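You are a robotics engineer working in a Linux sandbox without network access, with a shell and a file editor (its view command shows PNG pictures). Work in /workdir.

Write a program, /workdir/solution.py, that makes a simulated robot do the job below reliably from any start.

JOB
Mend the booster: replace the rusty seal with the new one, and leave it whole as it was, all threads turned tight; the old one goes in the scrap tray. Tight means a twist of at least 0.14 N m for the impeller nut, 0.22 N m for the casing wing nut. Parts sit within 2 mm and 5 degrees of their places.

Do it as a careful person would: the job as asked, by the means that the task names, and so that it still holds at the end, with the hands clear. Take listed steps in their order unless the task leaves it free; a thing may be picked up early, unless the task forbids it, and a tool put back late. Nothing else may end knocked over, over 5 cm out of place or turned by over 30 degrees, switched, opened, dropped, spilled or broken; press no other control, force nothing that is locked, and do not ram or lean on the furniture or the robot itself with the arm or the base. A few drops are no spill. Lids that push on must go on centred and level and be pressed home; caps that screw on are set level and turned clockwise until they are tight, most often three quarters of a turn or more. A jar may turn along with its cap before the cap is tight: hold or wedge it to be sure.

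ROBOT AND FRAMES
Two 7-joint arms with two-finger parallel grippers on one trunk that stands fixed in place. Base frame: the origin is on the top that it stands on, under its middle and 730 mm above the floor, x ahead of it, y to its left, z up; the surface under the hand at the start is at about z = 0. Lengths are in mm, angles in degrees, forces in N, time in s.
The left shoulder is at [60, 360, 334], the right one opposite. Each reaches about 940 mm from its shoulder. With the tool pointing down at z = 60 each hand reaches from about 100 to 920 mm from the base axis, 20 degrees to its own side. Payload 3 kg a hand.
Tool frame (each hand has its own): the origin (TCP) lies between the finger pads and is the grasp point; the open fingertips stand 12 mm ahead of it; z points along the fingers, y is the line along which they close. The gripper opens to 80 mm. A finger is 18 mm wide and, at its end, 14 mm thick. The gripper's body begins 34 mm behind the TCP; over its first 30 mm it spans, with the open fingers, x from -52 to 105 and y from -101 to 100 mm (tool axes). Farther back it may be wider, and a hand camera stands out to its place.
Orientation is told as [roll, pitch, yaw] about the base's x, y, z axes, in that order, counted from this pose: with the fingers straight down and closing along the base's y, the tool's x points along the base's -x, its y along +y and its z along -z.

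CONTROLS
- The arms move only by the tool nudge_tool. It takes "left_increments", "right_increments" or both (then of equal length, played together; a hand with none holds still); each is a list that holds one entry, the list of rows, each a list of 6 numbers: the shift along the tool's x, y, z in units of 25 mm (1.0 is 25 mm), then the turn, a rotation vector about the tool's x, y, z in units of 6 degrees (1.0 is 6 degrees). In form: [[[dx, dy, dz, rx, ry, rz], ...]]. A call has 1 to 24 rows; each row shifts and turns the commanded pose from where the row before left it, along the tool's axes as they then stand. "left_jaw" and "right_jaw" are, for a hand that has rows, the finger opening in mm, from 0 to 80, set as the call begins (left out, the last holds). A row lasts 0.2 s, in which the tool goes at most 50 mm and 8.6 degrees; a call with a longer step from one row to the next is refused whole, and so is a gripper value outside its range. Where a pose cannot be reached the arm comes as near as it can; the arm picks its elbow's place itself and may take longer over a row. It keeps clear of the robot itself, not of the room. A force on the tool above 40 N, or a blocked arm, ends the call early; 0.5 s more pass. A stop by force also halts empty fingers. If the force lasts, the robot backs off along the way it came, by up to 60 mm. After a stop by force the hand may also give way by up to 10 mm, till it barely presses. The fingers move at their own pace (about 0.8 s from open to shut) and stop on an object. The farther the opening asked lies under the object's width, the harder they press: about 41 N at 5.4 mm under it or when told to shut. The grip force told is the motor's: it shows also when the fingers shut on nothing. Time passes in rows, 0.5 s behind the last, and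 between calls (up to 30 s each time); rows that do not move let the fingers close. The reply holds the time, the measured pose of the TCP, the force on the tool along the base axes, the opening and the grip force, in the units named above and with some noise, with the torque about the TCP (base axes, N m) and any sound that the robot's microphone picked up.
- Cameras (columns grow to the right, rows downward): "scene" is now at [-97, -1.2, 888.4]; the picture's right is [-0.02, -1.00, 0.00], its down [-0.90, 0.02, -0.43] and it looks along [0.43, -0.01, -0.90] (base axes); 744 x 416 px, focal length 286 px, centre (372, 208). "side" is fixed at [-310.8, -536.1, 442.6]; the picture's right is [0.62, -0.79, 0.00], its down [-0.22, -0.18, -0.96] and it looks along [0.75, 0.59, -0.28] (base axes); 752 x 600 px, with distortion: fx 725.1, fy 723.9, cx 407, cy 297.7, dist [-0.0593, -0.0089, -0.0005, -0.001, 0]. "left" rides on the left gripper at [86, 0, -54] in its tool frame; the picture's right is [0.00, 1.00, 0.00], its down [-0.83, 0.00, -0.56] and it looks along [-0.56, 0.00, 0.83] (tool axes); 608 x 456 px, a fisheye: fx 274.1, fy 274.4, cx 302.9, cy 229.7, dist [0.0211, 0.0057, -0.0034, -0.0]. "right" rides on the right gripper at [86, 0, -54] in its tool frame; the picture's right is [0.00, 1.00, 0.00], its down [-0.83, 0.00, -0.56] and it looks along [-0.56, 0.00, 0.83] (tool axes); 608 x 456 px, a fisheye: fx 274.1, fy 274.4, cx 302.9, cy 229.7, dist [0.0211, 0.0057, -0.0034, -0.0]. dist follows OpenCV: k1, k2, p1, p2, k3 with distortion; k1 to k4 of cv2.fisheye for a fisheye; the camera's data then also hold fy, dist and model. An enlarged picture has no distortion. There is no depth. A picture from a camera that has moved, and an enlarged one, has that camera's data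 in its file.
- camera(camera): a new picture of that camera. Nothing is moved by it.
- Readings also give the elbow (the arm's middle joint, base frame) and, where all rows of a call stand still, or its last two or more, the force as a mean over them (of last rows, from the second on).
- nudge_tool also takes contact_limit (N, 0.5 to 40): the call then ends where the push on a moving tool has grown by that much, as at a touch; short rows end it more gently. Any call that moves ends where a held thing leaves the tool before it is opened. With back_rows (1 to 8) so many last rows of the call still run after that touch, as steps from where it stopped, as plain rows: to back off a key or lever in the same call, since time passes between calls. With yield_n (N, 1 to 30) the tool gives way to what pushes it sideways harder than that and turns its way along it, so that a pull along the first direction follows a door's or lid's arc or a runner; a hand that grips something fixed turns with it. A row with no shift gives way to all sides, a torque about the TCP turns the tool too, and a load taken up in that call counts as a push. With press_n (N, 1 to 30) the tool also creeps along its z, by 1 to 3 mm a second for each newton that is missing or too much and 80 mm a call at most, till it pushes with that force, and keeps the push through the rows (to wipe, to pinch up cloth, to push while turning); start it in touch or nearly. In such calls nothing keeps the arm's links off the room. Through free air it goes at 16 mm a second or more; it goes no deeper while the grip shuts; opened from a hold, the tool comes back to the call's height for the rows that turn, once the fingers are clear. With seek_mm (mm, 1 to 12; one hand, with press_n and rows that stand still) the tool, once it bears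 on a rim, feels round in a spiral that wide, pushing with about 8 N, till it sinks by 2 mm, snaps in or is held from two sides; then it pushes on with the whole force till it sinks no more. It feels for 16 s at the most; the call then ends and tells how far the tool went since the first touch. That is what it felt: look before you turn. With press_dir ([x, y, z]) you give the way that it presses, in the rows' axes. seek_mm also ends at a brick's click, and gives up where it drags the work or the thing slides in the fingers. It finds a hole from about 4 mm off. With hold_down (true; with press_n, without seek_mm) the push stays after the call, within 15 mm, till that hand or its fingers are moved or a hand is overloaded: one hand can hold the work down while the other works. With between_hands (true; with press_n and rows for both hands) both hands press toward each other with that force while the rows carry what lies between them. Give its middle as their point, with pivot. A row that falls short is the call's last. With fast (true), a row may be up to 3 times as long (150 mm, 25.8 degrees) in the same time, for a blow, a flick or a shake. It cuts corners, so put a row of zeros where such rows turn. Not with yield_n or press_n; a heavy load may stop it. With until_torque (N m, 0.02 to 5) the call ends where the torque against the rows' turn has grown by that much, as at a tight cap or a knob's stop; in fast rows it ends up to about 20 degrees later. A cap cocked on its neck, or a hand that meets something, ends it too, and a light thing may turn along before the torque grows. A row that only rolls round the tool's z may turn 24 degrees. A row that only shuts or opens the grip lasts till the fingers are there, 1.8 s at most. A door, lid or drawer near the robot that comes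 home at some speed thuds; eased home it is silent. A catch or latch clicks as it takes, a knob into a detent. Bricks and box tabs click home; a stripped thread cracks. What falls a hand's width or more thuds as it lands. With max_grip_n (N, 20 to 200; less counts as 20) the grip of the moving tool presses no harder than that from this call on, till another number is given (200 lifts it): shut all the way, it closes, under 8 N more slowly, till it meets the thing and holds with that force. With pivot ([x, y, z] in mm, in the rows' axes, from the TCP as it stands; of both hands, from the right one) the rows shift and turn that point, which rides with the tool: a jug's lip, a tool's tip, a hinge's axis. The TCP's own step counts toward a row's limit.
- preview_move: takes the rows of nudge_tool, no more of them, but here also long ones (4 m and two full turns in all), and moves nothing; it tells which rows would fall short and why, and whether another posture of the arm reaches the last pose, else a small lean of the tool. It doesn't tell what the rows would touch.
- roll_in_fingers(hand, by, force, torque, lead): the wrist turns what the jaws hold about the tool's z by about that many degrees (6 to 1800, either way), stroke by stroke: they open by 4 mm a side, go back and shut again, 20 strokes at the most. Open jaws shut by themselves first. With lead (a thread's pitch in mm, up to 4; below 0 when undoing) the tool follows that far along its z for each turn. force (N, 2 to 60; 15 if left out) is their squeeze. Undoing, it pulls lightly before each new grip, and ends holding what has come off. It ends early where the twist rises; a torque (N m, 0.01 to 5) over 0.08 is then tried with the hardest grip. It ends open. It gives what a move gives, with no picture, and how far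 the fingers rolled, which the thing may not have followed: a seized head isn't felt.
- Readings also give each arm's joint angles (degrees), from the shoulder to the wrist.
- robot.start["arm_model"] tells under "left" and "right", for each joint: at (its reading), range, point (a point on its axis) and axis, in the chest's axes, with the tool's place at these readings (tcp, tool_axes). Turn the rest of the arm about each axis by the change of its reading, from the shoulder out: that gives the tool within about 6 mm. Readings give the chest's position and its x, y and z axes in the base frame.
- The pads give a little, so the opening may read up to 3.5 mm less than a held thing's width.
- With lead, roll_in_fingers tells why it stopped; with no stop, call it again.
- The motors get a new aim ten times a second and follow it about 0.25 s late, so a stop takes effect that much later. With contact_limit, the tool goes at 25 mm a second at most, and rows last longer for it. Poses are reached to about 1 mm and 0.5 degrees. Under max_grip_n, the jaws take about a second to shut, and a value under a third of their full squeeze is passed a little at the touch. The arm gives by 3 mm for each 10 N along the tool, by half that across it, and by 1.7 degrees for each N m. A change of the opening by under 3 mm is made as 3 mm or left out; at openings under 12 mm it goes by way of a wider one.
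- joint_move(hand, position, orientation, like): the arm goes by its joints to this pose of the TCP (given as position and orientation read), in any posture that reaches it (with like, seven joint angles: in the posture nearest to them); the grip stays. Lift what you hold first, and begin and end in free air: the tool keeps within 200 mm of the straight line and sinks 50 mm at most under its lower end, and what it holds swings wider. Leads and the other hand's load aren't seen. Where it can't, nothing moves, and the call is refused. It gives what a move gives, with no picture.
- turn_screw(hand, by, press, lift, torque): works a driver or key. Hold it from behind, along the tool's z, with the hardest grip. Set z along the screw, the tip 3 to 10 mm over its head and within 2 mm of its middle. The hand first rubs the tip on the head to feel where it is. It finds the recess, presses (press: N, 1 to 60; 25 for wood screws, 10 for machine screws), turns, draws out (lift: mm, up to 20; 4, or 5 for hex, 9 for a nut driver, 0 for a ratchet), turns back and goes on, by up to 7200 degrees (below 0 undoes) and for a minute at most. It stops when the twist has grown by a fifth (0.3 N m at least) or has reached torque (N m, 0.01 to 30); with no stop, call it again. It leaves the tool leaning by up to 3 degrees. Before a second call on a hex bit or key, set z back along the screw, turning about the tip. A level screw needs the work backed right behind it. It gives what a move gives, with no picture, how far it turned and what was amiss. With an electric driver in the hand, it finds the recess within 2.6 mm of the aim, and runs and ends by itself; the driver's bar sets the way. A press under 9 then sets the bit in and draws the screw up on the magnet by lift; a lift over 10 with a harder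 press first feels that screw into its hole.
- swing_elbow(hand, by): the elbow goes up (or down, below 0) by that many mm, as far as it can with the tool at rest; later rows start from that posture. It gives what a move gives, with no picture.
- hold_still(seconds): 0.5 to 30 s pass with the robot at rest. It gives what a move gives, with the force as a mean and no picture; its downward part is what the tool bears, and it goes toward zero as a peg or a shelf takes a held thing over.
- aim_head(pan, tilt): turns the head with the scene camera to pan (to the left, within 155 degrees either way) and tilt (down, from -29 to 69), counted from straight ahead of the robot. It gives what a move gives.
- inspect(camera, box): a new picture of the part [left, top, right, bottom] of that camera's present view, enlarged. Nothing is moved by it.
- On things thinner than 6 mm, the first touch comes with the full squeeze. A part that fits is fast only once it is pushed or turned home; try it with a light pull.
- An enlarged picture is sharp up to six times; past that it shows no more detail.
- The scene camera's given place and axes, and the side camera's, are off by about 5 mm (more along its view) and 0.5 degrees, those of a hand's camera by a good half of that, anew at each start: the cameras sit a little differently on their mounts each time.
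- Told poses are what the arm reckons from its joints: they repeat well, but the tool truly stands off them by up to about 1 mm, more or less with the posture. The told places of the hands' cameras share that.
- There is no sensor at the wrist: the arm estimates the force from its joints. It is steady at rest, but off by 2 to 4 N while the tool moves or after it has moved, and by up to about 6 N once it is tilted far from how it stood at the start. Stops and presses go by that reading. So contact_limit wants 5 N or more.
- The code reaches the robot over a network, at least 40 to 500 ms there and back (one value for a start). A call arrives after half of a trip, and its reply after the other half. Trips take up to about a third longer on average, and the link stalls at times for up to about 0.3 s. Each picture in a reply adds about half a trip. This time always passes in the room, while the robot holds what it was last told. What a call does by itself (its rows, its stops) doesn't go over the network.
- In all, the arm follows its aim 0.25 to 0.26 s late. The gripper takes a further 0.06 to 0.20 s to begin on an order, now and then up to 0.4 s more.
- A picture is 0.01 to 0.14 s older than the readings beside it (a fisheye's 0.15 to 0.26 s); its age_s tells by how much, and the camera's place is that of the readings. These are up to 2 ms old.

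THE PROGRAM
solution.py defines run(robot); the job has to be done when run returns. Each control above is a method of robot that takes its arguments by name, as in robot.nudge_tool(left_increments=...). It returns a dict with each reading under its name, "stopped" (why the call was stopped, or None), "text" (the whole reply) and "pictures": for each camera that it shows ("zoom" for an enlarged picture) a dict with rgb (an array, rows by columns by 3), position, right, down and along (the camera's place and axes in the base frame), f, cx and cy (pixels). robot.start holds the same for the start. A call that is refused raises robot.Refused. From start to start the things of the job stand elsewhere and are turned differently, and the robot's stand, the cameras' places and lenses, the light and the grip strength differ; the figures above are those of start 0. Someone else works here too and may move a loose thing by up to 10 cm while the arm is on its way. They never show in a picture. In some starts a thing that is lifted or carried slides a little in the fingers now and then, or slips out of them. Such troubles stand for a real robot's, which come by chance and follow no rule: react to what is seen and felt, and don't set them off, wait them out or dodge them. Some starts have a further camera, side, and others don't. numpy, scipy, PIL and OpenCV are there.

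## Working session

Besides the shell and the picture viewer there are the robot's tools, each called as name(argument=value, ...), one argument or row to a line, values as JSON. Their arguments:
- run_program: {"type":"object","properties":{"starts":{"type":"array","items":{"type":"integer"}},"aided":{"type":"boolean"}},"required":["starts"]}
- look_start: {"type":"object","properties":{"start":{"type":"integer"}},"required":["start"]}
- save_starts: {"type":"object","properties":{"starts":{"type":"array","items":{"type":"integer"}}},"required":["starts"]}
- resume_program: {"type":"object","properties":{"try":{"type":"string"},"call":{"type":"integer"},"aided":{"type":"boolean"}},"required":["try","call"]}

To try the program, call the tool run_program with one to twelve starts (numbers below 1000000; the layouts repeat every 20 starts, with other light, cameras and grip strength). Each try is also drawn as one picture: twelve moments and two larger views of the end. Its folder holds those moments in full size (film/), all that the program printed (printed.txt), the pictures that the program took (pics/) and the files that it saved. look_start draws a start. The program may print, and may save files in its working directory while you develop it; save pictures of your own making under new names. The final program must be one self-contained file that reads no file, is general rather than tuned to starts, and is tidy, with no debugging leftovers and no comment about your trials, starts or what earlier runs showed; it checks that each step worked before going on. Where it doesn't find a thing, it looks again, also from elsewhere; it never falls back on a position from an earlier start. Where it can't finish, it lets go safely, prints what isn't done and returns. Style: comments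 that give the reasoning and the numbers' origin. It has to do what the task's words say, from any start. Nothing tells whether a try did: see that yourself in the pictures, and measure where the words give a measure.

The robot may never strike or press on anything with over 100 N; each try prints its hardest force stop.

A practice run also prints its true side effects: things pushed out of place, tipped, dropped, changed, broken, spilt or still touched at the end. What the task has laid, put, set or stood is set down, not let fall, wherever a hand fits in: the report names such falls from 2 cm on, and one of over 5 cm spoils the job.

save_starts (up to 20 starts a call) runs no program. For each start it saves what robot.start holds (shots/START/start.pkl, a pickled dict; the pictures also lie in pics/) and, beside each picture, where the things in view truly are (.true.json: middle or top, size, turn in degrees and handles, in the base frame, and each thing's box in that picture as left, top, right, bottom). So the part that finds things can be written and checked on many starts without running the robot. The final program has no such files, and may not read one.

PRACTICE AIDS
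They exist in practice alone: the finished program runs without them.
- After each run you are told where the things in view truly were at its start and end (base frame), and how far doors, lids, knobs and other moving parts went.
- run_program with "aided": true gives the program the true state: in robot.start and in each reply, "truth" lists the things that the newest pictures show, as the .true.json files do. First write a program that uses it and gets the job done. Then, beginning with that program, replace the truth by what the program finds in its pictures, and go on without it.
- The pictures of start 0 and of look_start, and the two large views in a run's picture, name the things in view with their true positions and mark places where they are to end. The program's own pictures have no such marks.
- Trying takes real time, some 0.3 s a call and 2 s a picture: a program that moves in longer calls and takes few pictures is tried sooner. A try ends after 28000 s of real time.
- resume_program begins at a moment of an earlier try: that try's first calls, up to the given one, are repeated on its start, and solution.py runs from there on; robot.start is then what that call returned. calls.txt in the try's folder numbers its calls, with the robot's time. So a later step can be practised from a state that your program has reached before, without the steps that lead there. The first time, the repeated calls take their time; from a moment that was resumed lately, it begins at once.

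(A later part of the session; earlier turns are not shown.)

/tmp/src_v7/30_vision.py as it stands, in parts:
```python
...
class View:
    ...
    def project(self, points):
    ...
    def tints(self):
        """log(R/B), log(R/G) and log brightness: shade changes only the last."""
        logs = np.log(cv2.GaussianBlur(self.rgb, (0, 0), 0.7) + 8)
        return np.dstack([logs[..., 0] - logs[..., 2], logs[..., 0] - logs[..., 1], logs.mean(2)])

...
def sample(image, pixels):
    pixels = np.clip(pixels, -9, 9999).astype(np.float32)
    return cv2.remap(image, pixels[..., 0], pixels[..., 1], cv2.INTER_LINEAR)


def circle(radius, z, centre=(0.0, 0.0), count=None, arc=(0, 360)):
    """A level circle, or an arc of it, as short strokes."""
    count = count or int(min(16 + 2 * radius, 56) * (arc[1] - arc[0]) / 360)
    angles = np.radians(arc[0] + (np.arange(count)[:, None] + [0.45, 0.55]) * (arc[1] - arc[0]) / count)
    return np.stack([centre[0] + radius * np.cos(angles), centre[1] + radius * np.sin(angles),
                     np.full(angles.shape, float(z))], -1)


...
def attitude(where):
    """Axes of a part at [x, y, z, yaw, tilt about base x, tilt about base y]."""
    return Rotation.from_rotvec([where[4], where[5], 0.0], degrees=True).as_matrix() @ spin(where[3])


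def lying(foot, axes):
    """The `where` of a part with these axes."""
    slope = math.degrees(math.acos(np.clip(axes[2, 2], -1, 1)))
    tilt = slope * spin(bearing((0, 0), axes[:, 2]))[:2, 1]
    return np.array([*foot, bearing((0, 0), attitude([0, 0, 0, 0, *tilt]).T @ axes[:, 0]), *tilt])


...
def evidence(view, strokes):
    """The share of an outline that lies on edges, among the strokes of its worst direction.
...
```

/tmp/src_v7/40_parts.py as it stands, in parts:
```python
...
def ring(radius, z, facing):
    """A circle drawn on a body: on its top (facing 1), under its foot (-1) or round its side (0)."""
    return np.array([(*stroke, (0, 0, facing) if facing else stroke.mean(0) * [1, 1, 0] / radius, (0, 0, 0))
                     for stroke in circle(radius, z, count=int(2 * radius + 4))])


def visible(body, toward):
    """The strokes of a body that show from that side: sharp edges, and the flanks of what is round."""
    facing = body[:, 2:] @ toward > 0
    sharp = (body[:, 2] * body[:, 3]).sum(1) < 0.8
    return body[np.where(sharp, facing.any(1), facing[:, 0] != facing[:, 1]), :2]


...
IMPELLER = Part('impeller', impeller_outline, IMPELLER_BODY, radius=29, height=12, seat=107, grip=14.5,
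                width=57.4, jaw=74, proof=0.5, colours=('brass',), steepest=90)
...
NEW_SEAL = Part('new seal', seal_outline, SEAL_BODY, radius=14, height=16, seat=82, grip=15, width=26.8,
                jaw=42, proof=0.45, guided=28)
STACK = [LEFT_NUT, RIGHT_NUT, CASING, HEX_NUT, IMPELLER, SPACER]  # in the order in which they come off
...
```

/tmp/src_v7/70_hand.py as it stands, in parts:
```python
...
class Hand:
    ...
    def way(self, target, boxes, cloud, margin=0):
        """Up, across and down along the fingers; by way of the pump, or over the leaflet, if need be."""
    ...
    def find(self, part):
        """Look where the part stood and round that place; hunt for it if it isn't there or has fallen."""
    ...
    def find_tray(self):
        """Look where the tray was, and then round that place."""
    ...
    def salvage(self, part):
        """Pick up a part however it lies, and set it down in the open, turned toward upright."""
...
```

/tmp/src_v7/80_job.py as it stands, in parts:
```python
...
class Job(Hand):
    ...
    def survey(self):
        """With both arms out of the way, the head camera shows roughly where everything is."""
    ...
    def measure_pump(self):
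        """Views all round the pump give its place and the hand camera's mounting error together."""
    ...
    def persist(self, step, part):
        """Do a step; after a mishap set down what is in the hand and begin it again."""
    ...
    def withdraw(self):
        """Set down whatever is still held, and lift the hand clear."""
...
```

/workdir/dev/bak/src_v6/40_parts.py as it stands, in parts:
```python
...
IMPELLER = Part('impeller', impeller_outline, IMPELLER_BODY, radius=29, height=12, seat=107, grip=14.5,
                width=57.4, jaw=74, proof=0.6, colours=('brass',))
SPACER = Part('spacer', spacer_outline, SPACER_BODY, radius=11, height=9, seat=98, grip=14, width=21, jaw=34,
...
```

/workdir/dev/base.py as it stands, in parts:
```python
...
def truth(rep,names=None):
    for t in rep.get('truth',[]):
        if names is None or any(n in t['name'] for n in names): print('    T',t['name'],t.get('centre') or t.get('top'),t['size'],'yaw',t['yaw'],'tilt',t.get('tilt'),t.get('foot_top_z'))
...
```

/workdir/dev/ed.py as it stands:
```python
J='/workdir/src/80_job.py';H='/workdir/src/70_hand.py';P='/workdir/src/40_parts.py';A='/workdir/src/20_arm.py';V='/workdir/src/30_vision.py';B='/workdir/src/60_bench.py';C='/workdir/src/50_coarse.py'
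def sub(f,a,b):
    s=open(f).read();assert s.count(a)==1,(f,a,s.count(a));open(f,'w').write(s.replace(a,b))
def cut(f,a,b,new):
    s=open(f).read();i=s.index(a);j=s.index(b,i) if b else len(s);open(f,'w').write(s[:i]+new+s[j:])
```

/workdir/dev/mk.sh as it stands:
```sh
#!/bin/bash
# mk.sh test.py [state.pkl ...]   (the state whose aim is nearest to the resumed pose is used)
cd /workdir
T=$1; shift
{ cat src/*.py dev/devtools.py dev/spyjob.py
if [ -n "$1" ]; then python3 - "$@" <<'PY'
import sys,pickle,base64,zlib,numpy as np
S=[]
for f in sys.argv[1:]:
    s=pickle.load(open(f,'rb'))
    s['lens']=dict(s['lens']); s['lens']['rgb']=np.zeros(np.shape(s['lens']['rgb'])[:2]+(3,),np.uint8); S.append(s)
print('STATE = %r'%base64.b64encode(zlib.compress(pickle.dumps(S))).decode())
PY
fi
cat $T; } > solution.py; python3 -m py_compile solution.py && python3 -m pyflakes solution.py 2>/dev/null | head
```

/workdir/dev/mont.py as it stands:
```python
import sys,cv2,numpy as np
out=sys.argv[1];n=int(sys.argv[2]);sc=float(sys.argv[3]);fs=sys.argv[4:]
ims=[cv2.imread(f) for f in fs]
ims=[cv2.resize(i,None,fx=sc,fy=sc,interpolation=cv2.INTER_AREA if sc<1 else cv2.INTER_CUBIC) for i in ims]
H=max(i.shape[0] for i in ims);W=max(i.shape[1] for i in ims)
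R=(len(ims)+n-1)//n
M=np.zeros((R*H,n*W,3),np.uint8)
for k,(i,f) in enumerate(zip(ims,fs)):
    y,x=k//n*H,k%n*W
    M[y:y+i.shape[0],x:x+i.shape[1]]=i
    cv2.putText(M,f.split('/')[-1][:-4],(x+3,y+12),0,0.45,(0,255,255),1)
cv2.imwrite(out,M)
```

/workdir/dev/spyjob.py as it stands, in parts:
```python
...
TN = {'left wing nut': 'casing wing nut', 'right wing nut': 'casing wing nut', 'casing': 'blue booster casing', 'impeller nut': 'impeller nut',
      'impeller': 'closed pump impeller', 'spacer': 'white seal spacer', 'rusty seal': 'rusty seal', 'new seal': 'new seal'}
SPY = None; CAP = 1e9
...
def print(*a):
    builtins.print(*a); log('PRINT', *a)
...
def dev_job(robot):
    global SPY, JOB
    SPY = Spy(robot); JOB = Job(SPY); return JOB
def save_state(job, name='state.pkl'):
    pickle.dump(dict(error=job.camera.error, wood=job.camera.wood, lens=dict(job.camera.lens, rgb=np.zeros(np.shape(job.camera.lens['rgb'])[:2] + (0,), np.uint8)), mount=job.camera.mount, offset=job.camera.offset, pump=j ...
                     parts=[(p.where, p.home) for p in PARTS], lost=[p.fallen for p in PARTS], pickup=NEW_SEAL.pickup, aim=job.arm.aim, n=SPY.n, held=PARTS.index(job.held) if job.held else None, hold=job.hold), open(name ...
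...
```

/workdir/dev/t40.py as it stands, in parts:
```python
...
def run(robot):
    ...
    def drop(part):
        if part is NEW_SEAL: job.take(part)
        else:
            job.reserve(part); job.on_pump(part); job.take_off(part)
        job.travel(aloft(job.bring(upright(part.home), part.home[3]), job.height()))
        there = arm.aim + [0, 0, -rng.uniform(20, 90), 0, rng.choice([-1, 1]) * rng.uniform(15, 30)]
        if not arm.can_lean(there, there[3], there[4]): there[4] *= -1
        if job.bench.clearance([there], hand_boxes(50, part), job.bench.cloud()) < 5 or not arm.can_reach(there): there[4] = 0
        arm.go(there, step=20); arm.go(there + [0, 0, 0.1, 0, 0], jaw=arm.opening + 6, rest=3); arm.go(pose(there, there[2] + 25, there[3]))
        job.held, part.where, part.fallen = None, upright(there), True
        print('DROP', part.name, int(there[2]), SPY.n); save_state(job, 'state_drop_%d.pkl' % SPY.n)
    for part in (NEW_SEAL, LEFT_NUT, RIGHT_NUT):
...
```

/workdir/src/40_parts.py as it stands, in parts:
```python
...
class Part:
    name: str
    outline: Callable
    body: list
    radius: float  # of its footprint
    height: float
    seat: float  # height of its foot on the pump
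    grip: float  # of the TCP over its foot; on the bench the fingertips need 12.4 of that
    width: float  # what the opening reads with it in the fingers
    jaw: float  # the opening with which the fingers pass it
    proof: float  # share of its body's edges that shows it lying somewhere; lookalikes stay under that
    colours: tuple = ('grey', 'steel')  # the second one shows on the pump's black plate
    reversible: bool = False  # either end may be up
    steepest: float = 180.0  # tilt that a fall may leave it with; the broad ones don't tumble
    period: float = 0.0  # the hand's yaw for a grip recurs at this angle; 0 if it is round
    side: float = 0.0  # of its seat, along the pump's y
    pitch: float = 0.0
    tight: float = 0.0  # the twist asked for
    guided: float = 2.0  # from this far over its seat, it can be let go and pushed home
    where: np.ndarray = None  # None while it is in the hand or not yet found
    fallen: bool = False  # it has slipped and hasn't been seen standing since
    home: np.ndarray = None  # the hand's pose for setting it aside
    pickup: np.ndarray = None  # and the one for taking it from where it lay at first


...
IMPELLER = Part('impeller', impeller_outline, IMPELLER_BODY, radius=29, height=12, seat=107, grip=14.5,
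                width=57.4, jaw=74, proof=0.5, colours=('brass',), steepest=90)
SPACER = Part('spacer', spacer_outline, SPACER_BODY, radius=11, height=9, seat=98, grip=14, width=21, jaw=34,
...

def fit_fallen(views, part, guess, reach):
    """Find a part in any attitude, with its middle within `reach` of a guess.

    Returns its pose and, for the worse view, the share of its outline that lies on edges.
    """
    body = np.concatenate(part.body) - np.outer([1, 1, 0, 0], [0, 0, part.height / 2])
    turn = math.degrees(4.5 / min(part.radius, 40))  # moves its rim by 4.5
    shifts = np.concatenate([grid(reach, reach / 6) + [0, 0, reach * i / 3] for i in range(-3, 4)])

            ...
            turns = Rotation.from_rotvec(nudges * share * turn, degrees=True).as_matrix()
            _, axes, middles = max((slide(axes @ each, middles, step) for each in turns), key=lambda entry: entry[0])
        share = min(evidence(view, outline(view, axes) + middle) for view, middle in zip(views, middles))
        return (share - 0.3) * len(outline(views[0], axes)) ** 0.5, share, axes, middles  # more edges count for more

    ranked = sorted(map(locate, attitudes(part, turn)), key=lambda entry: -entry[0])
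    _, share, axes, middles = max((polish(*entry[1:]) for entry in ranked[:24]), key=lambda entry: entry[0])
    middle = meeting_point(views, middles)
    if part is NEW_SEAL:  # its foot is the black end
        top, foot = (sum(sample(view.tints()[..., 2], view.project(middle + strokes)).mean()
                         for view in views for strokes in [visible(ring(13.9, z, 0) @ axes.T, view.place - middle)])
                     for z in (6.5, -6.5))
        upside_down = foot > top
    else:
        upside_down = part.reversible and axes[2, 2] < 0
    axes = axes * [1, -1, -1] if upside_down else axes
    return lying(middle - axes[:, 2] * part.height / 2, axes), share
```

View /tmp/m1.png

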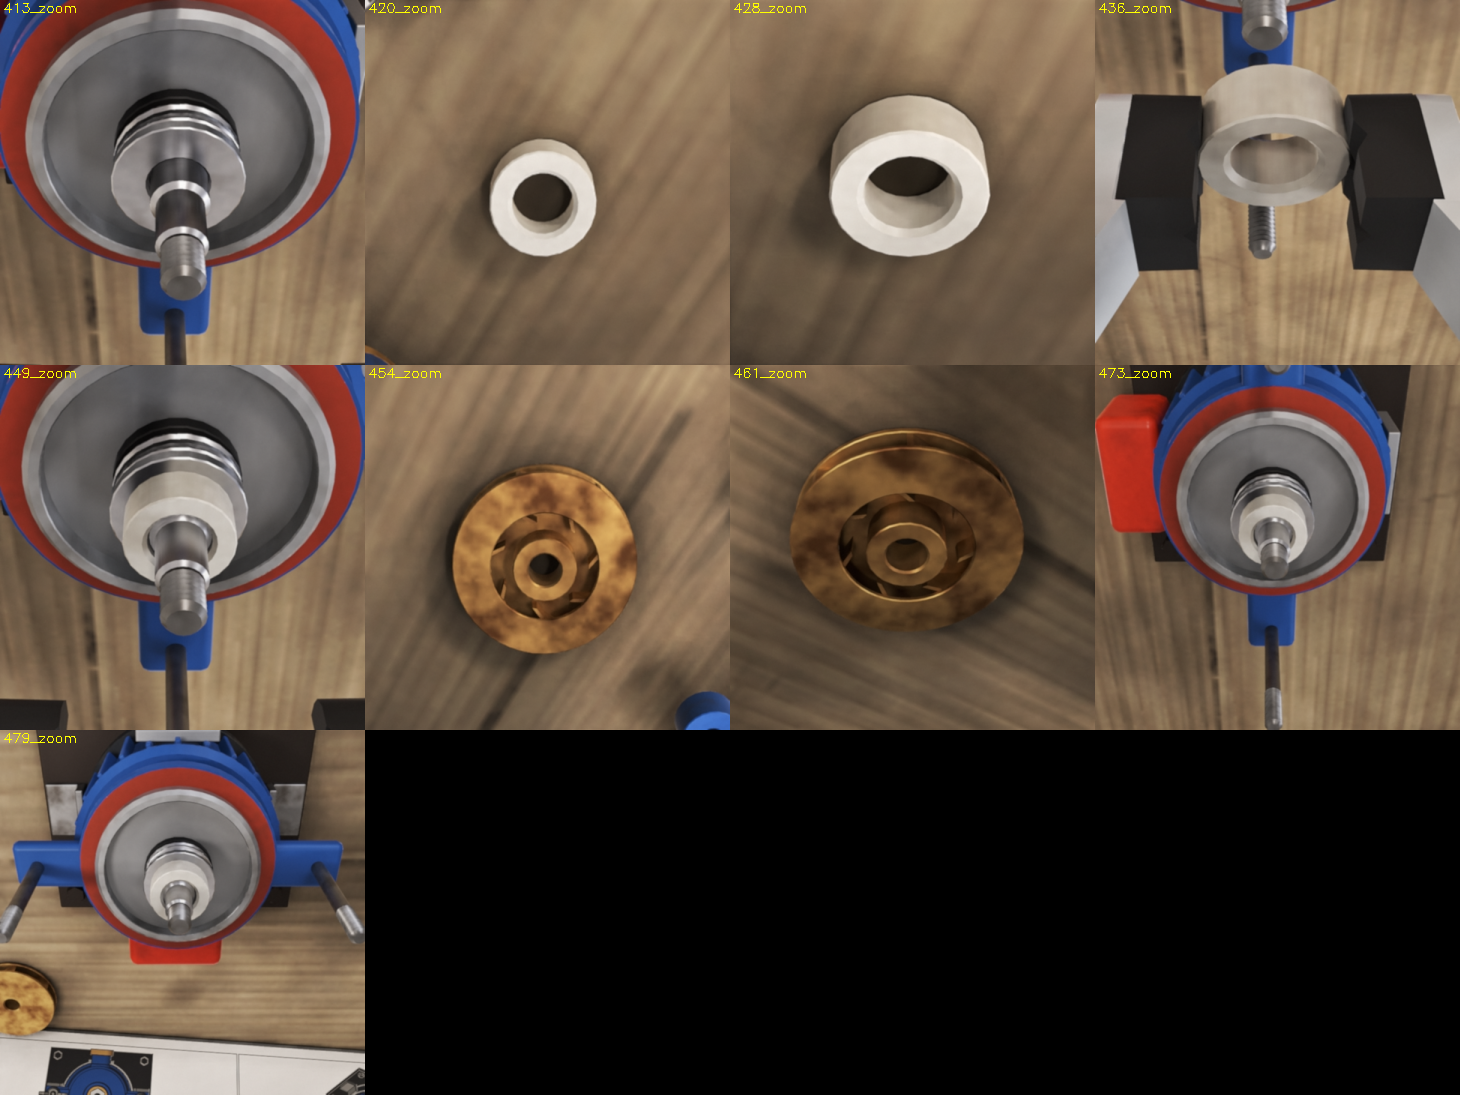

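```bash
cd /workdir/runs/045_start401/pics; python3 /workdir/dev/mont.py /tmp/m1.png 8 0.3 $(ls *_zoom.png | sort -n | awk -F_ '$1>479' | head -48)
```

```text
(no output)
```

View /tmp/m1.png

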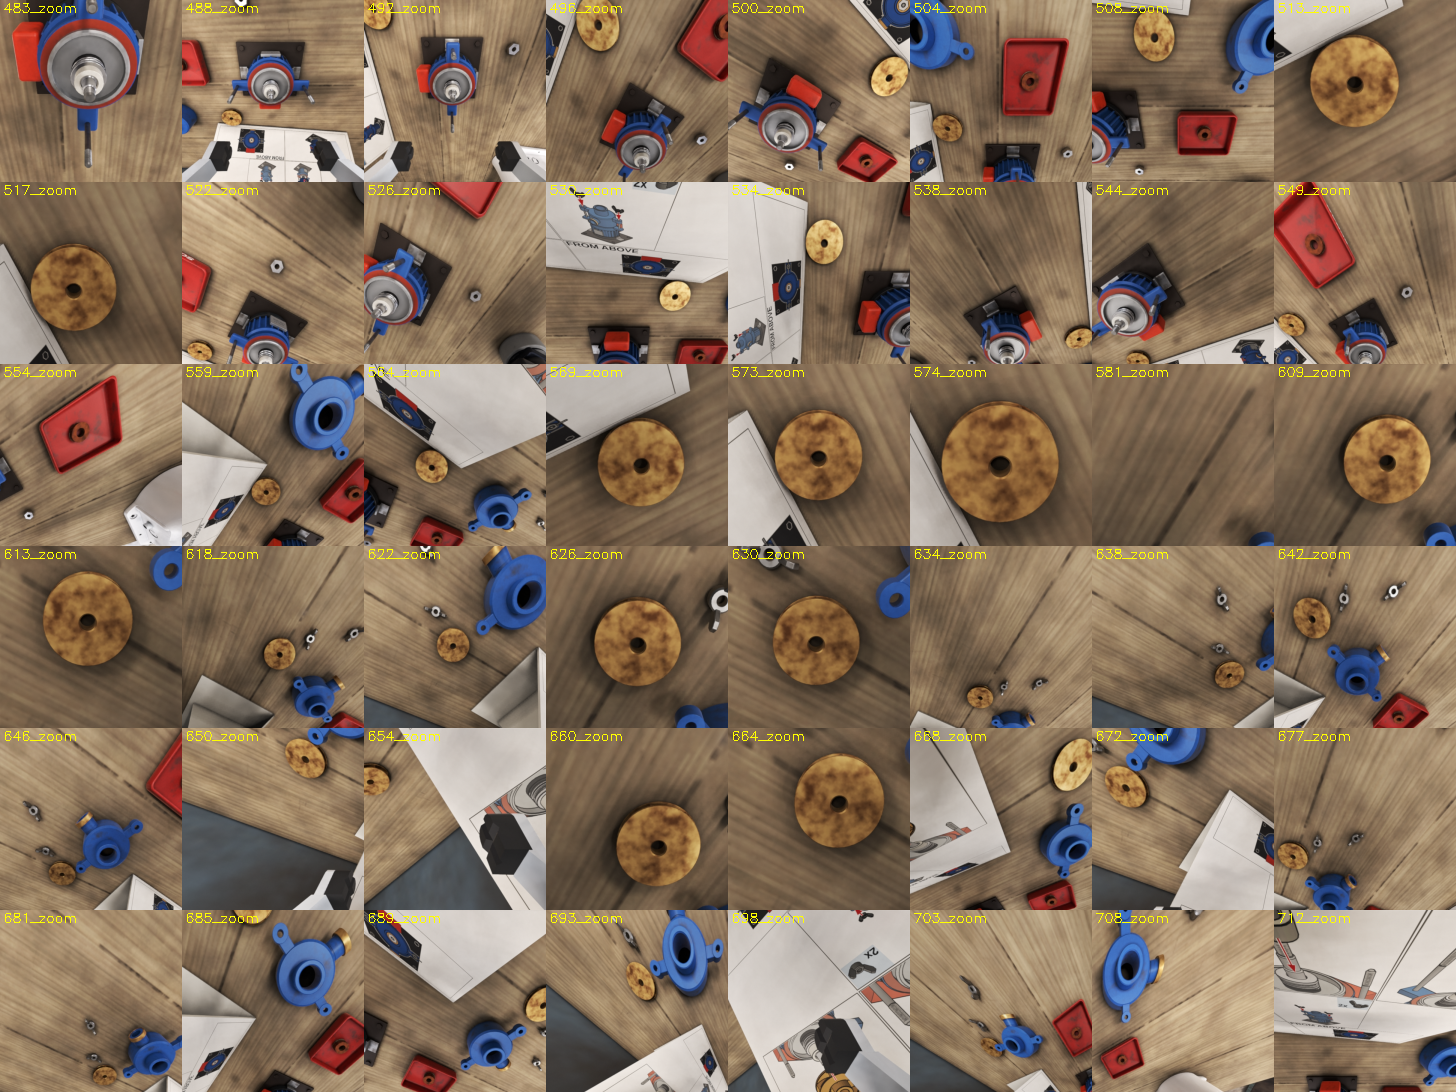

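```bash
cd /workdir && python3 - <<'E'
import sys; sys.path.insert(0,'dev')
from ed import *
sub(P,", colours=('brass',), steepest=90)",", colours=('brass',))")
sub(P,"# tilt that a fall may leave it with; the broad ones don't tumble","# tilt from which it can still be picked up")
cut(P,"    if part is NEW_SEAL:  # its foot is the black end",None,'''    axes = axes * [1, -1, -1] if is_reversed(views, part, middle, axes) else axes
    return lying(middle - axes[:, 2] * part.height / 2, axes), share


''')
sub(P,"def fit_fallen(views, part, guess, reach):",'''def is_reversed(views, part, middle, axes):
    """An outline fits a round part either way up. True if these axes have it the wrong way."""
    if part.reversible:
        return axes[2, 2] < 0
    votes = 0.0
    for view in views:
        toward = (view.place - middle) @ axes
        if part is NEW_SEAL:  # its foot is the black end
            for z in (6.5, -6.5):
                pixels = view.project(middle + visible(ring(13.9, z, 0), toward) @ axes.T)
                votes += z * sample(view.tints()[..., 2], pixels).mean()
        elif part is IMPELLER:  # only its top has the wide eye
            eye = circle(17.05, 3.6 if toward[2] > 0 else -5.8) @ axes.T + middle
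            votes += toward[2] * (evidence(view, eye) - 0.45)
    return votes < 0


def fit_fallen(views, part, guess, reach):''')
E
cat > dev/t42.py <<'E'
CAP = 300
def run(robot):
    job = dev_job(robot); arm = job.arm
    job.survey(); job.measure_pump(); job.find_tray(); job.persist(job.share_bench, NEW_SEAL)
    for part in STACK[:5]: job.persist(job.remove, part)
    def flip(part):
        job.find(part); w = part.where
        part.where = lying(w[:3] + attitude(w)[:, 2] * part.height, attitude(w) * [1, -1, -1])
        job.salvage(part)
        job.robot.camera(camera='right'); t = SPY.truth[TN[part.name]][0]
        print('FLIP', part.name, t.get('tilt'), SPY.n); save_state(job, 'state_drop_%d.pkl' % SPY.n)
        if 60 < t.get('tilt', 0) < 120 and part is NEW_SEAL: flip(part)
    for part in (IMPELLER, NEW_SEAL):
        try:
            job.persist(flip, part)
            job.persist(job.stand, part); print('STOOD', part.name, SPY.n)
        except Trouble as e: print('TROUBLE', part.name, e); job.withdraw()
    job.withdraw()
E
dev/mk.sh dev/t42.py; ls runs/045_start403/film; grep -c . runs/045_start403/calls.txt
```

```text
00_0s.png
01_39s.png
02_79s.png
03_138s.png
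04_192s.png
05_313s.png
06_436s.png
07_635s.png
08_751s.png
09_926s.png
10_1081s.png
11_1270s.png
784
```

run_program(
  starts=[403,381,386,397],
  aided=true,
)

```text
start 403: the program ran to its end; ended at 946 s after 688 calls; force stops 0; side effects: none; picture: runs/046_start403/film.png
truly, at the start (base frame, mm): new seal middle [279.0, 171.0, 8.0], turned 50.0 degrees; blue booster casing middle [243.0, -10.0, 116.0], turned -90.0 degrees; casing wing nut middle [255.0, 48.0, 137.0], turned -90.0 degrees; casing wing nut middle [255.0, -68.0, 137.0], turned -90.0 degrees; scrap tray top [235.0, -210.0, 4.0], turned -90.0 degrees; booster pump leaflet middle [495.0, 82.0, 133.0], turned -110.0 degrees
truly, at the end (base frame, mm): new seal middle [371.0, 127.0, 8.0], turned 123.0 degrees; white seal spacer middle [255.0, -10.0, 103.0], turned -90.0 degrees; closed pump impeller middle [607.0, -321.0, 6.0], turned -150.0 degrees; blue booster casing middle [414.0, -265.0, 34.0], turned -30.0 degrees; impeller nut middle [481.0, -345.0, 7.0], turned 100.0 degrees; casing wing nut middle [526.0, -375.0, 10.0], turned 153.0 degrees; casing wing nut middle [390.0, -420.0, 10.0], turned -150.0 degrees; rusty seal middle [255.0, -10.0, 90.0], turned -90.0 degrees; scrap tray top [235.0, -210.0, 4.0], turned -90.0 degrees; booster pump leaflet middle [495.0, 82.0, 133.0], turned -110.0 degrees
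Trying again: the impeller nut slipped out of the fingers.
salvage impeller tilt 180 lean 0 (-63, 24) 301
FLIP impeller 0 318
STOOD impeller 345
salvage new seal tilt 180 lean 24 (-63, 24) 378
FLIP new seal 180 434
salvage new seal tilt 180 lean 35 (-63, 24) 499
salvage new seal tilt 177 lean 12 (-63, 24) 619
Trying again: the arm was stopped as it rose (stopped in row 6 (right hand): the held thing left the tool; the commanded pose is now the measured one).
Trying again: the new seal slipped out of the fingers.
STOOD new seal 687

start 381: the program ran to its end; ended at 852 s after 586 calls; force stops 1, the hardest at 40 N; side effects: none; picture: runs/046_start381/film.png
truly, at the start (base frame, mm): new seal middle [380.0, -133.0, 8.0], turned 30.0 degrees; blue booster casing middle [293.0, -10.0, 116.0], turned -90.0 degrees; impeller nut middle [305.0, -10.0, 125.0], turned -90.0 degrees; casing wing nut middle [305.0, 48.0, 137.0], turned -90.0 degrees; casing wing nut middle [305.0, -68.0, 137.0], turned -90.0 degrees; scrap tray top [285.0, -210.0, 4.0], turned -90.0 degrees; booster pump leaflet middle [581.0, 29.0, 133.0], turned -96.0 degrees
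truly, at the end (base frame, mm): new seal middle [373.0, -141.0, 8.0], turned 46.0 degrees; white seal spacer middle [305.0, -10.0, 103.0], turned -90.0 degrees; closed pump impeller middle [346.0, 116.0, 6.0], turned 57.0 degrees; blue booster casing middle [431.0, -281.0, 34.0], turned -20.0 degrees; impeller nut middle [180.0, -60.0, 7.0], turned -100.0 degrees; casing wing nut middle [450.0, -405.0, 10.0], turned -118.0 degrees; casing wing nut middle [509.0, -361.0, 10.0], turned -81.0 degrees; rusty seal middle [305.0, -10.0, 90.0], turned -90.0 degrees; scrap tray top [285.0, -210.0, 4.0], turned -90.0 degrees; scrap tray middle [285.0, -210.0, 13.0], turned -90.0 degrees; booster pump leaflet middle [581.0, 29.0, 133.0], turned -96.0 degrees
salvage impeller tilt 180 lean 35 (-63, 24) 287
FLIP impeller 90 323
salvage impeller tilt 90 lean 24 (-55,) 394
STOOD impeller 463
salvage new seal tilt 180 lean 12 (-63, 24) 486
FLIP new seal 0 518
salvage new seal tilt 0 lean 0 (0,) 547
STOOD new seal 585

start 386: the program ran to its end; ended at 1243 s after 1436 calls; force stops 0; side effects: none; picture: runs/046_start386/film.png
truly, at the start (base frame, mm): new seal middle [276.0, 75.0, 8.0], turned 51.0 degrees; blue booster casing middle [293.0, -60.0, 116.0], turned -90.0 degrees; impeller nut middle [305.0, -60.0, 125.0], turned -90.0 degrees; casing wing nut middle [305.0, -2.0, 137.0], turned -90.0 degrees; casing wing nut middle [305.0, -118.0, 137.0], turned -90.0 degrees; scrap tray top [188.0, -80.0, 4.0], turned 82.0 degrees; booster pump leaflet middle [596.0, 4.0, 133.0], turned -90.0 degrees
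truly, at the end (base frame, mm): new seal middle [276.0, 75.0, 8.0], turned 51.0 degrees; white seal spacer middle [305.0, -60.0, 103.0], turned -90.0 degrees; closed pump impeller middle [542.0, -318.0, 29.0], turned 20.0 degrees; blue booster casing middle [414.0, -265.0, 34.0], turned -30.0 degrees; impeller nut middle [465.0, -374.0, 7.0], turned -70.0 degrees; casing wing nut middle [450.0, 16.0, 10.0], turned 151.0 degrees; casing wing nut middle [390.0, -419.0, 10.0], turned -152.0 degrees; rusty seal middle [305.0, -60.0, 90.0], turned -90.0 degrees; scrap tray top [188.0, -80.0, 4.0], turned 82.0 degrees; booster pump leaflet middle [596.0, 4.0, 133.0], turned -90.0 degrees
salvage impeller tilt 180 lean 35 (-63, 24) 273
FLIP impeller 90 303
TROUBLE impeller the impeller isn't to be seen anywhere
TROUBLE new seal there is no free place to look from

start 397: the program ran to its end; ended at 1663 s after 1166 calls; force stops 0; side effects: none; picture: runs/046_start397/film.png
truly, at the start (base frame, mm): new seal middle [423.0, -110.0, 8.0], turned -15.0 degrees; closed pump impeller middle [305.0, -10.0, 113.0], turned -90.0 degrees; blue booster casing middle [293.0, -10.0, 116.0], turned -90.0 degrees; impeller nut middle [305.0, -10.0, 125.0], turned -90.0 degrees; casing wing nut middle [305.0, 48.0, 137.0], turned -90.0 degrees; casing wing nut middle [305.0, -68.0, 137.0], turned -90.0 degrees; scrap tray top [316.0, -159.0, 4.0], turned -130.0 degrees; booster pump leaflet middle [595.0, 47.0, 133.0], turned -82.0 degrees; scrap tray middle [316.0, -159.0, 13.0], turned -130.0 degrees
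truly, at the end (base frame, mm): new seal middle [495.0, -397.0, 8.0], turned -171.0 degrees; white seal spacer middle [305.0, -10.0, 103.0], turned -90.0 degrees; closed pump impeller middle [582.0, -371.0, 29.0], turned 20.0 degrees; blue booster casing middle [414.0, -280.0, 34.0], turned -30.0 degrees; impeller nut middle [405.0, -376.0, 7.0], turned -81.0 degrees; casing wing nut middle [180.0, -60.0, 10.0], turned -158.0 degrees; casing wing nut middle [576.0, -302.0, 10.0], turned -34.0 degrees; rusty seal middle [305.0, -10.0, 90.0], turned -90.0 degrees; scrap tray top [316.0, -159.0, 4.0], turned -130.0 degrees; cream cooling fan middle [425.0, -635.0, 10.0], turned -90.0 degrees; yellow pole coil middle [314.0, -614.0, 20.0], turned 0.0 degrees; yellow pole coil middle [314.0, -676.0, 20.0], turned 5.0 degrees
salvage impeller tilt 180 lean 24 (-63, 24) 293
FLIP impeller 90 341
TROUBLE impeller DEV CAP
salvage new seal tilt 180 lean -30 (35, -45) 716
FLIP new seal 90 752
salvage new seal tilt 89 lean -45 (35,) 769
FLIP new seal 180 800
salvage new seal tilt 173 lean 35 (-63, 24) 840
salvage new seal tilt 176 lean 35 (-63, 24) 955
salvage new seal tilt 178 lean 35 (-63, 24) 1096
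TROUBLE new seal DEV CAP
```

```bash
cd /workdir; cat dev/showfall.py; python3 dev/fstat.py '046_*' | cut -c1-200 | awk 'NR<=70'; grep -n "HOLD" runs/046_start397/log.txt; awk '/#840 /,/#900 /' runs/046_start397/log.txt | grep -v preview | cut -c1-260 | head -30
```

```text
import sys; sys.path.insert(0,'/workdir/dev')
from off import *
PN={p.name:p for p in PARTS}
def fallen(run):
    ms=runpics(run); return [(ms[i-1],m) for i,m in enumerate(ms) if m.get('kind')=='fallen']
def views_of(pair): return [View(pic(x),np.array(pair[1]['error']),np.array(pair[1]['wood'])) for x in pair]
def drawfit(pair,w=None,out=330):
    m=pair[1];p=PN[m['part']];w=np.array(m['where']) if w is None else w;ims=[]
    for v in views_of(pair):
        body=np.concatenate(p.body)@attitude(w).T
        ims.append(draw(v,visible(body,v.place-w[:3])+w[:3],half=(p.radius+12)*v.scale(w[:3]),out=out))
    return ims
if __name__=='__main__':
    fs=fallen(sys.argv[1]);ims=[];lab=[]
    for i in map(int,sys.argv[2:]):
        ims+=drawfit(fs[i]);lab+=['%d %s %.2f'%(fs[i][1]['n'],fs[i][1]['part'],fs[i][1]['share'])]*2
    sheet(ims,4,labels=lab)
381 0 impeller 0.50 tilt 86/90 err [-1.  3.  3.] g [  4.  -8. -19.]
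381 1 impeller 0.67 tilt 89/90 err [ 1.  0. -0.] g [ -4. -18. -19.]
381 2 impeller 0.85 tilt 0/0 err [ 0.  0. -1.] g [14.  4.  4.]
381 4 new seal 0.94 tilt 1/0 err [-0.  0. -1.] g [ 3. -2.  2.]
381 5 new seal 0.81 tilt 4/0 err [0. 1. 0.] g [-12.   6.   2.]
386 0 impeller 0.39 tilt 86/90 err [-5.  3. -7.] g [-18. -12. -19.]
397 0 impeller 0.47 tilt 89/90 err [ 0. -0.  1.] g [-11.  -3. -19.]
397 1 new seal 0.55 tilt 91/90 err [0. 0. 0.] g [ 3. 11. -4.]
397 2 new seal 0.88 tilt 172/180 err [1. 0. 1.] g [ 4. -6.  2.]
397 4 new seal 0.88 tilt 176/180 err [ 0. -0.  1.] g [-4. -3.  2.]
403 1 impeller 0.89 tilt 0/0 err [-0.  0.  2.] g [ 3. -4.  4.]
403 3 new seal 0.89 tilt 180/180 err [0. 0. 1.] g [-4.  2.  2.]
403 5 new seal 0.84 tilt 176/180 err [ 1. -0.  0.] g [-3.  4.  2.]
403 7 new seal 0.87 tilt 1/0 err [0. 0. 1.] g [-1.  0.  2.]
new seal 7 [(0.91, '397', 6), (0.24, '397', 5), (0.08, '397', 3), (0.04, '403', 4), (0.03, '381', 3)]
impeller 1 [(0.02, '403', 0)]
314:HOLD impeller [ 539.85 -285.66   14.99  120.     24.  ] 57.98 69.98 (-63, 24)
746:HOLD new seal [ 424.39 -109.17   15.24   10.    -30.  ] 27.94 39.94 (35, -45)
804:HOLD new seal [ 403.09 -427.37   17.91   60.81  -45.  ] 27.99 39.99 (35,)
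881:HOLD new seal [ 447.39 -399.31   16.53  116.1    35.  ] 28.18 40.18 (-63, 24)
1002:HOLD new seal [ 484.71 -406.7    16.53  105.1    35.  ] 27.96 39.96 (-63, 24)
1150:HOLD new seal [ 453.67 -425.87   16.53   67.17   35.  ] 28.12 40.12 (-63, 24)
HOLD new seal [ 447.39 -399.31   16.53  116.1    35.  ] 28.18 40.18 (-63, 24)
  #872 t1355 nudge r 13  [509.9, -419.8, 215.4] [0.0, 0.0, 119.8] F [-0.4, 0.1, 0.0] Mz -0.21 op 41.9 g 0.1 q [-10, -6, 3, 144, 0, 41, -128] el [110, -365, 657]  
  #873 inspect right
BARE [ 510. -420.   15.  -50.    0.] True
  #875 t1358 nudge r 6 jaw=40.183655832577614 [508.5, -524.2, 215.3] [-0.3, -34.8, 116.2] F [-1.8, -1.7, -0.5] Mz -0.07 op 41.9 g 0.1 q [-20, 13, -8, 119, 22, 79, -155] el [198, -423, 623]  
  #876 t1360 nudge r 4  [496.3, -499.9, 175.9] [-0.2, -34.8, 116.2] F [-2.4, -1.8, 0.3] Mz 0.04 op 41.9 g 0.1 q [-19, 14, -7, 125, 23, 72, -156] el [202, -420, 622]  
  #877 t1362 nudge r 4  [484.4, -474.5, 136.3] [-0.2, -34.9, 116.2] F [-1.5, -1.7, 0.9] Mz -0.1 op 41.9 g 0.0 q [-18, 15, -5, 130, 26, 66, -157] el [212, -418, 617]  
  #878 t1363 nudge r 4  [472.1, -450.2, 97.1] [-0.2, -34.9, 116.2] F [-2.0, -2.4, 0.7] Mz -0.22 op 41.9 g 0.0 q [-17, 18, -4, 134, 28, 59, -158] el [225, -416, 610]  
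  #879 t1365 nudge r 4  [459.6, -424.7, 57.1] [-0.2, -35.0, 116.2] F [-0.9, -1.4, -0.6] Mz -0.1 op 41.9 g 0.1 q [-16, 21, -1, 136, 32, 53, -160] el [244, -415, 598]  
  #880 t1370 nudge r 24 contact_limit=8 [448.6, -401.2, 19.4] [-0.2, -34.9, 116.2] F [-1.7, -1.3, 1.0] Mz -0.05 op 41.9 g 0.0 q [-16, 26, 1, 138, 36, 47, -163] el [265, -415, 583]  
  #881 t1372 nudge r 2 contact_limit=8 [447.5, -399.7, 17.0] [-0.2, -35.0, 116.2] F [-1.5, -1.2, 0.7] Mz -0.19 op 41.9 g 0.0 q [-16, 26, 2, 138, 36, 46, -163] el [266, -415, 581]  
  #882 t1374 nudge r 1 jaw=22.183655832577614 [447.6, -399.7, 17.0] [-0.2, -34.9, 116.2] F [-1.4, -1.2, 0.9] Mz -0.19 op 26.8 g 32.3 q [-16, 26, 2, 138, 36, 46, -163] el [266, -415, 581]  
  #883 t1375 nudge r 1 jaw=0.0 [447.6, -399.7, 17.0] [-0.2, -34.9, 116.2] F [-1.5, -1.3, 0.8] Mz -0.2 op 26.8 g 32.0 q [-16, 26, 2, 138, 36, 46, -163] el [266, -415, 581]  
  #884 t1376 swing r 0 hand=right by=200 [447.6, -399.7, 17.0] [-0.2, -34.9, 116.2] F [-1.5, -1.2, 0.8] Mz -0.19 op 26.8 g 32.0 q [-16, 26, 2, 138, 36, 46, -163] el [266, -415, 581]  right hand out of reach, approached as far as the arm can: row 1
  #885 t1378 nudge r 6  [495.3, -498.8, 173.8] [-0.1, -34.9, 116.1] F [-2.3, -1.8, 0.4] Mz -0.1 op 26.8 g 32.2 q [-21, 14, -5, 125, 23, 72, -155] el [202, -421, 622]  
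  #887 t1384 nudge r 24  [453.3, -311.4, 173.4] [-0.1, 44.9, -26.1] F [-2.8, -2.5, 2.2] Mz -0.15 op 26.8 g 32.0 q [-48, 19, 48, 128, 6, 80, 26] el [209, -435, 615]  
  #888 t1386 nudge r 6  [511.7, -430.4, 173.2] [0.1, 62.9, -49.8] F [-2.4, -2.0, 0.6] Mz -0.18 op 26.8 g 32.0 q [-54, 38, 37, 106, 12, 97, 33] el [244, -528, 545]  
  #889 t1388 swing r 0 hand=right by=200 [512.1, -430.3, 173.8] [0.1, 62.8, -49.8] F [-2.5, -1.5, 1.4] Mz -0.15 op 26.8 g 31.8 q [-30, 32, 10, 105, 23, 100, 23] el [271, -465, 560]  right hand out of reach, approached as far as the arm can: row 1
  #890 t1389 nudge r 4  [511.6, -430.2, 115.0] [0.1, 62.8, -49.8] F [-3.0, -2.7, 1.3] Mz -0.24 op 26.8 g 32.8 q [-29, 38, 9, 104, 22, 95, 21] el [292, -474, 533]  
  #891 t1390 swing r 0 hand=right by=200 [511.5, -430.2, 115.3] [0.1, 62.8, -49.8] F [-3.0, -2.7, 1.3] Mz -0.24 op 26.8 g 32.4 q [-29, 38, 9, 104, 22, 95, 21] el [292, -474, 533]  right hand out of reach, approached as far as the arm can: row 1
  #892 t1392 nudge r 4  [511.8, -430.0, 56.4] [0.1, 62.8, -49.8] F [-2.2, -2.0, 1.3] Mz -0.44 op 26.8 g 32.2 q [-28, 45, 9, 102, 21, 91, 19] el [314, -482, 499]  
  #893 t1393 swing r 0 hand=right by=200 [511.8, -430.0, 56.4] [0.1, 62.8, -49.8] F [-2.3, -2.0, 1.4] Mz -0.44 op 26.8 g 31.6 q [-28, 45, 9, 102, 21, 91, 19] el [314, -483, 499]  right hand out of reach, approached as far as the arm can: row 1
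  #894 t1396 nudge r 7 contact_limit=8 [511.9, -429.6, 37.0] [0.2, 62.8, -49.8] F [-2.6, -1.7, 1.4] Mz -0.27 op 26.8 g 31.4 q [-28, 48, 8, 101, 21, 90, 19] el [320, -485, 487]  
  #895 t1398 nudge r 11 contact_limit=6 [511.1, -429.8, 26.8] [0.1, 62.8, -49.8] F [-2.1, -2.0, 0.9] Mz -0.17 op 26.8 g 32.5 q [-28, 49, 8, 100, 21, 89, 19] el [323, -486, 480]  
  #896 t1400 nudge r 1 jaw=42.0 [511.1, -429.8, 26.8] [0.1, 62.8, -49.8] F [-2.1, -2.0, 1.2] Mz -0.17 op 41.8 g 0.0 q [-28, 49, 8, 100, 21, 89, 19] el [323, -486, 480]  
  #897 t1401 nudge r 3  [511.4, -429.4, 56.0] [0.1, 62.8, -49.8] F [-4.0, -1.5, 2.6] Mz -0.39 op 41.8 g 0.2 q [-28, 45, 8, 102, 21, 91, 19] el [314, -482, 499]  
  #899 t1403 swing r 0 hand=right by=200 [511.6, -429.4, 56.5] [0.1, 62.8, -49.8] F [-3.7, -1.6, 2.4] Mz -0.4 op 41.8 g 0.1 q [-28, 45, 8, 102, 21, 91, 19] el [314, -482, 500]  right hand out of reach, approached as far as the arm can: row 1
  #900 t1404 nudge r 5  [511.6, -430.0, 216.0] [0.1, 62.8, -49.9] F [-2.9, -2.8, 0.8] Mz -0.68 op 41.8 g 0.1 q [-29, 27, 9, 105, 24, 105, 24] el [256, -456, 577]  
```

```bash
cd /workdir && cat > dev/t43.py <<'E'
def run(robot):
    def tell(tag):
        r = robot.camera(camera='right')
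        print(tag, [(t['centre'], t.get('tilt')) for t in r['truth'] if t['name'] == 'new seal'], r['right_position'], r['right_opening'])
    tell('held')
    robot.nudge_tool(right_increments=[[[0.0] * 6]], right_jaw=42)
    tell('open')
    robot.hold_still(seconds=1)
    tell('later')
E
cp dev/t43.py solution.py; sed -n '893,897p' runs/046_start397/calls.txt; python3 dev/showfall.py 046_start397 0; cp /tmp/m1.png /tmp/m2.png;  python3 dev/showfall.py 046_start381 0 1; python3 -c "
import cv2,numpy as np
a=cv2.imread('/tmp/m1.png');b=cv2.imread('/tmp/m2.png');cv2.imwrite('/tmp/m1.png',np.vstack([a,b]))"
```

```text
893 1393.3 s swing_elbow
894 1395.5 s nudge_tool
895 1398.5 s nudge_tool
896 1399.7 s nudge_tool
897 1401.2 s nudge_tool
```

resume_program(
  try="046_start397",
  call=895,
  aided=true,
)

```text
start 397: the program crashed; ended at 1399 s after 1 calls; force stops 0; side effects: sp seal is still touched; picture: runs/047_start397/film.png
truly, at the start (base frame, mm): new seal middle [423.0, -110.0, 8.0], turned -15.0 degrees; closed pump impeller middle [305.0, -10.0, 113.0], turned -90.0 degrees; blue booster casing middle [293.0, -10.0, 116.0], turned -90.0 degrees; impeller nut middle [305.0, -10.0, 125.0], turned -90.0 degrees; casing wing nut middle [305.0, 48.0, 137.0], turned -90.0 degrees; casing wing nut middle [305.0, -68.0, 137.0], turned -90.0 degrees; scrap tray top [316.0, -159.0, 4.0], turned -130.0 degrees; booster pump leaflet middle [595.0, 47.0, 133.0], turned -82.0 degrees; scrap tray middle [316.0, -159.0, 13.0], turned -130.0 degrees
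truly, at the end (base frame, mm): new seal middle [506.0, -423.0, 26.0], turned 23.0 degrees; white seal spacer middle [305.0, -10.0, 103.0], turned -90.0 degrees; closed pump impeller middle [582.0, -371.0, 29.0], turned 20.0 degrees; blue booster casing middle [414.0, -280.0, 34.0], turned -30.0 degrees; impeller nut middle [405.0, -376.0, 7.0], turned -81.0 degrees; casing wing nut middle [180.0, -60.0, 10.0], turned -158.0 degrees; casing wing nut middle [496.0, -360.0, 10.0], turned -44.0 degrees; rusty seal middle [305.0, -10.0, 90.0], turned -90.0 degrees; scrap tray top [316.0, -159.0, 4.0], turned -130.0 degrees; cream cooling fan middle [425.0, -635.0, 10.0], turned -90.0 degrees; scrap tray middle [316.0, -159.0, 13.0], turned -130.0 degrees; upper motor shield middle [435.0, -775.0, 13.0], turned -10.0 degrees; red pole coil middle [246.0, -676.0, 20.0], turned 0.0 degrees; red pole coil middle [246.0, -738.0, 20.0], turned 5.0 degrees
Traceback (most recent call last):
  File "solution.py", line 5, in run
    tell('held')
    ~~~~^^^^^^^^
  File "solution.py", line 4, in tell
    print(tag, [(t['centre'], t.get('tilt')) for t in r['truth'] if t['name'] == 'new seal'], r['right_position'], r['right_opening'])
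                                                                                              ~^^^^^^^^^^^^^^^^^^
KeyError: 'right_position'
```

```bash
cd /workdir && sed -i "s/, r\['right_position'\], r\['right_opening'\])/)/" dev/t43.py && cp dev/t43.py solution.py
```

```text
(no output)
```

resume_program(
  try="046_start397",
  call=895,
  aided=true,
)

```text
start 397: the program ran to its end; ended at 1403 s after 5 calls; force stops 0; side effects: none; picture: runs/048_start397/film.png
truly, at the start (base frame, mm): new seal middle [423.0, -110.0, 8.0], turned -15.0 degrees; closed pump impeller middle [305.0, -10.0, 113.0], turned -90.0 degrees; blue booster casing middle [293.0, -10.0, 116.0], turned -90.0 degrees; impeller nut middle [305.0, -10.0, 125.0], turned -90.0 degrees; casing wing nut middle [305.0, 48.0, 137.0], turned -90.0 degrees; casing wing nut middle [305.0, -68.0, 137.0], turned -90.0 degrees; scrap tray top [316.0, -159.0, 4.0], turned -130.0 degrees; booster pump leaflet middle [595.0, 47.0, 133.0], turned -82.0 degrees; scrap tray middle [316.0, -159.0, 13.0], turned -130.0 degrees
truly, at the end (base frame, mm): new seal middle [485.0, -405.0, 8.0], turned 134.0 degrees; white seal spacer middle [305.0, -10.0, 103.0], turned -90.0 degrees; closed pump impeller middle [582.0, -371.0, 29.0], turned 20.0 degrees; blue booster casing middle [414.0, -280.0, 34.0], turned -30.0 degrees; impeller nut middle [405.0, -376.0, 7.0], turned -81.0 degrees; casing wing nut middle [180.0, -60.0, 10.0], turned -158.0 degrees; casing wing nut middle [496.0, -360.0, 10.0], turned -44.0 degrees; rusty seal middle [305.0, -10.0, 90.0], turned -90.0 degrees; scrap tray top [316.0, -159.0, 4.0], turned -130.0 degrees; cream cooling fan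 middle [425.0, -635.0, 10.0], turned -90.0 degrees; yellow pole coil middle [314.0, -614.0, 20.0], turned 0.0 degrees; yellow pole coil middle [314.0, -676.0, 20.0], turned 5.0 degrees; red pole coil middle [246.0, -614.0, 20.0], turned -5.0 degrees; scrap tray middle [316.0, -159.0, 13.0], turned -130.0 degrees; upper motor shield middle [435.0, -775.0, 13.0], turned -10.0 degrees; red pole coil middle [246.0, -676.0, 20.0], turned 0.0 degrees
held [([506.0, -423.0, 26.0], 82)]
open [([485.0, -405.0, 8.0], 180)]
later [([485.0, -405.0, 8.0], 180)]
```

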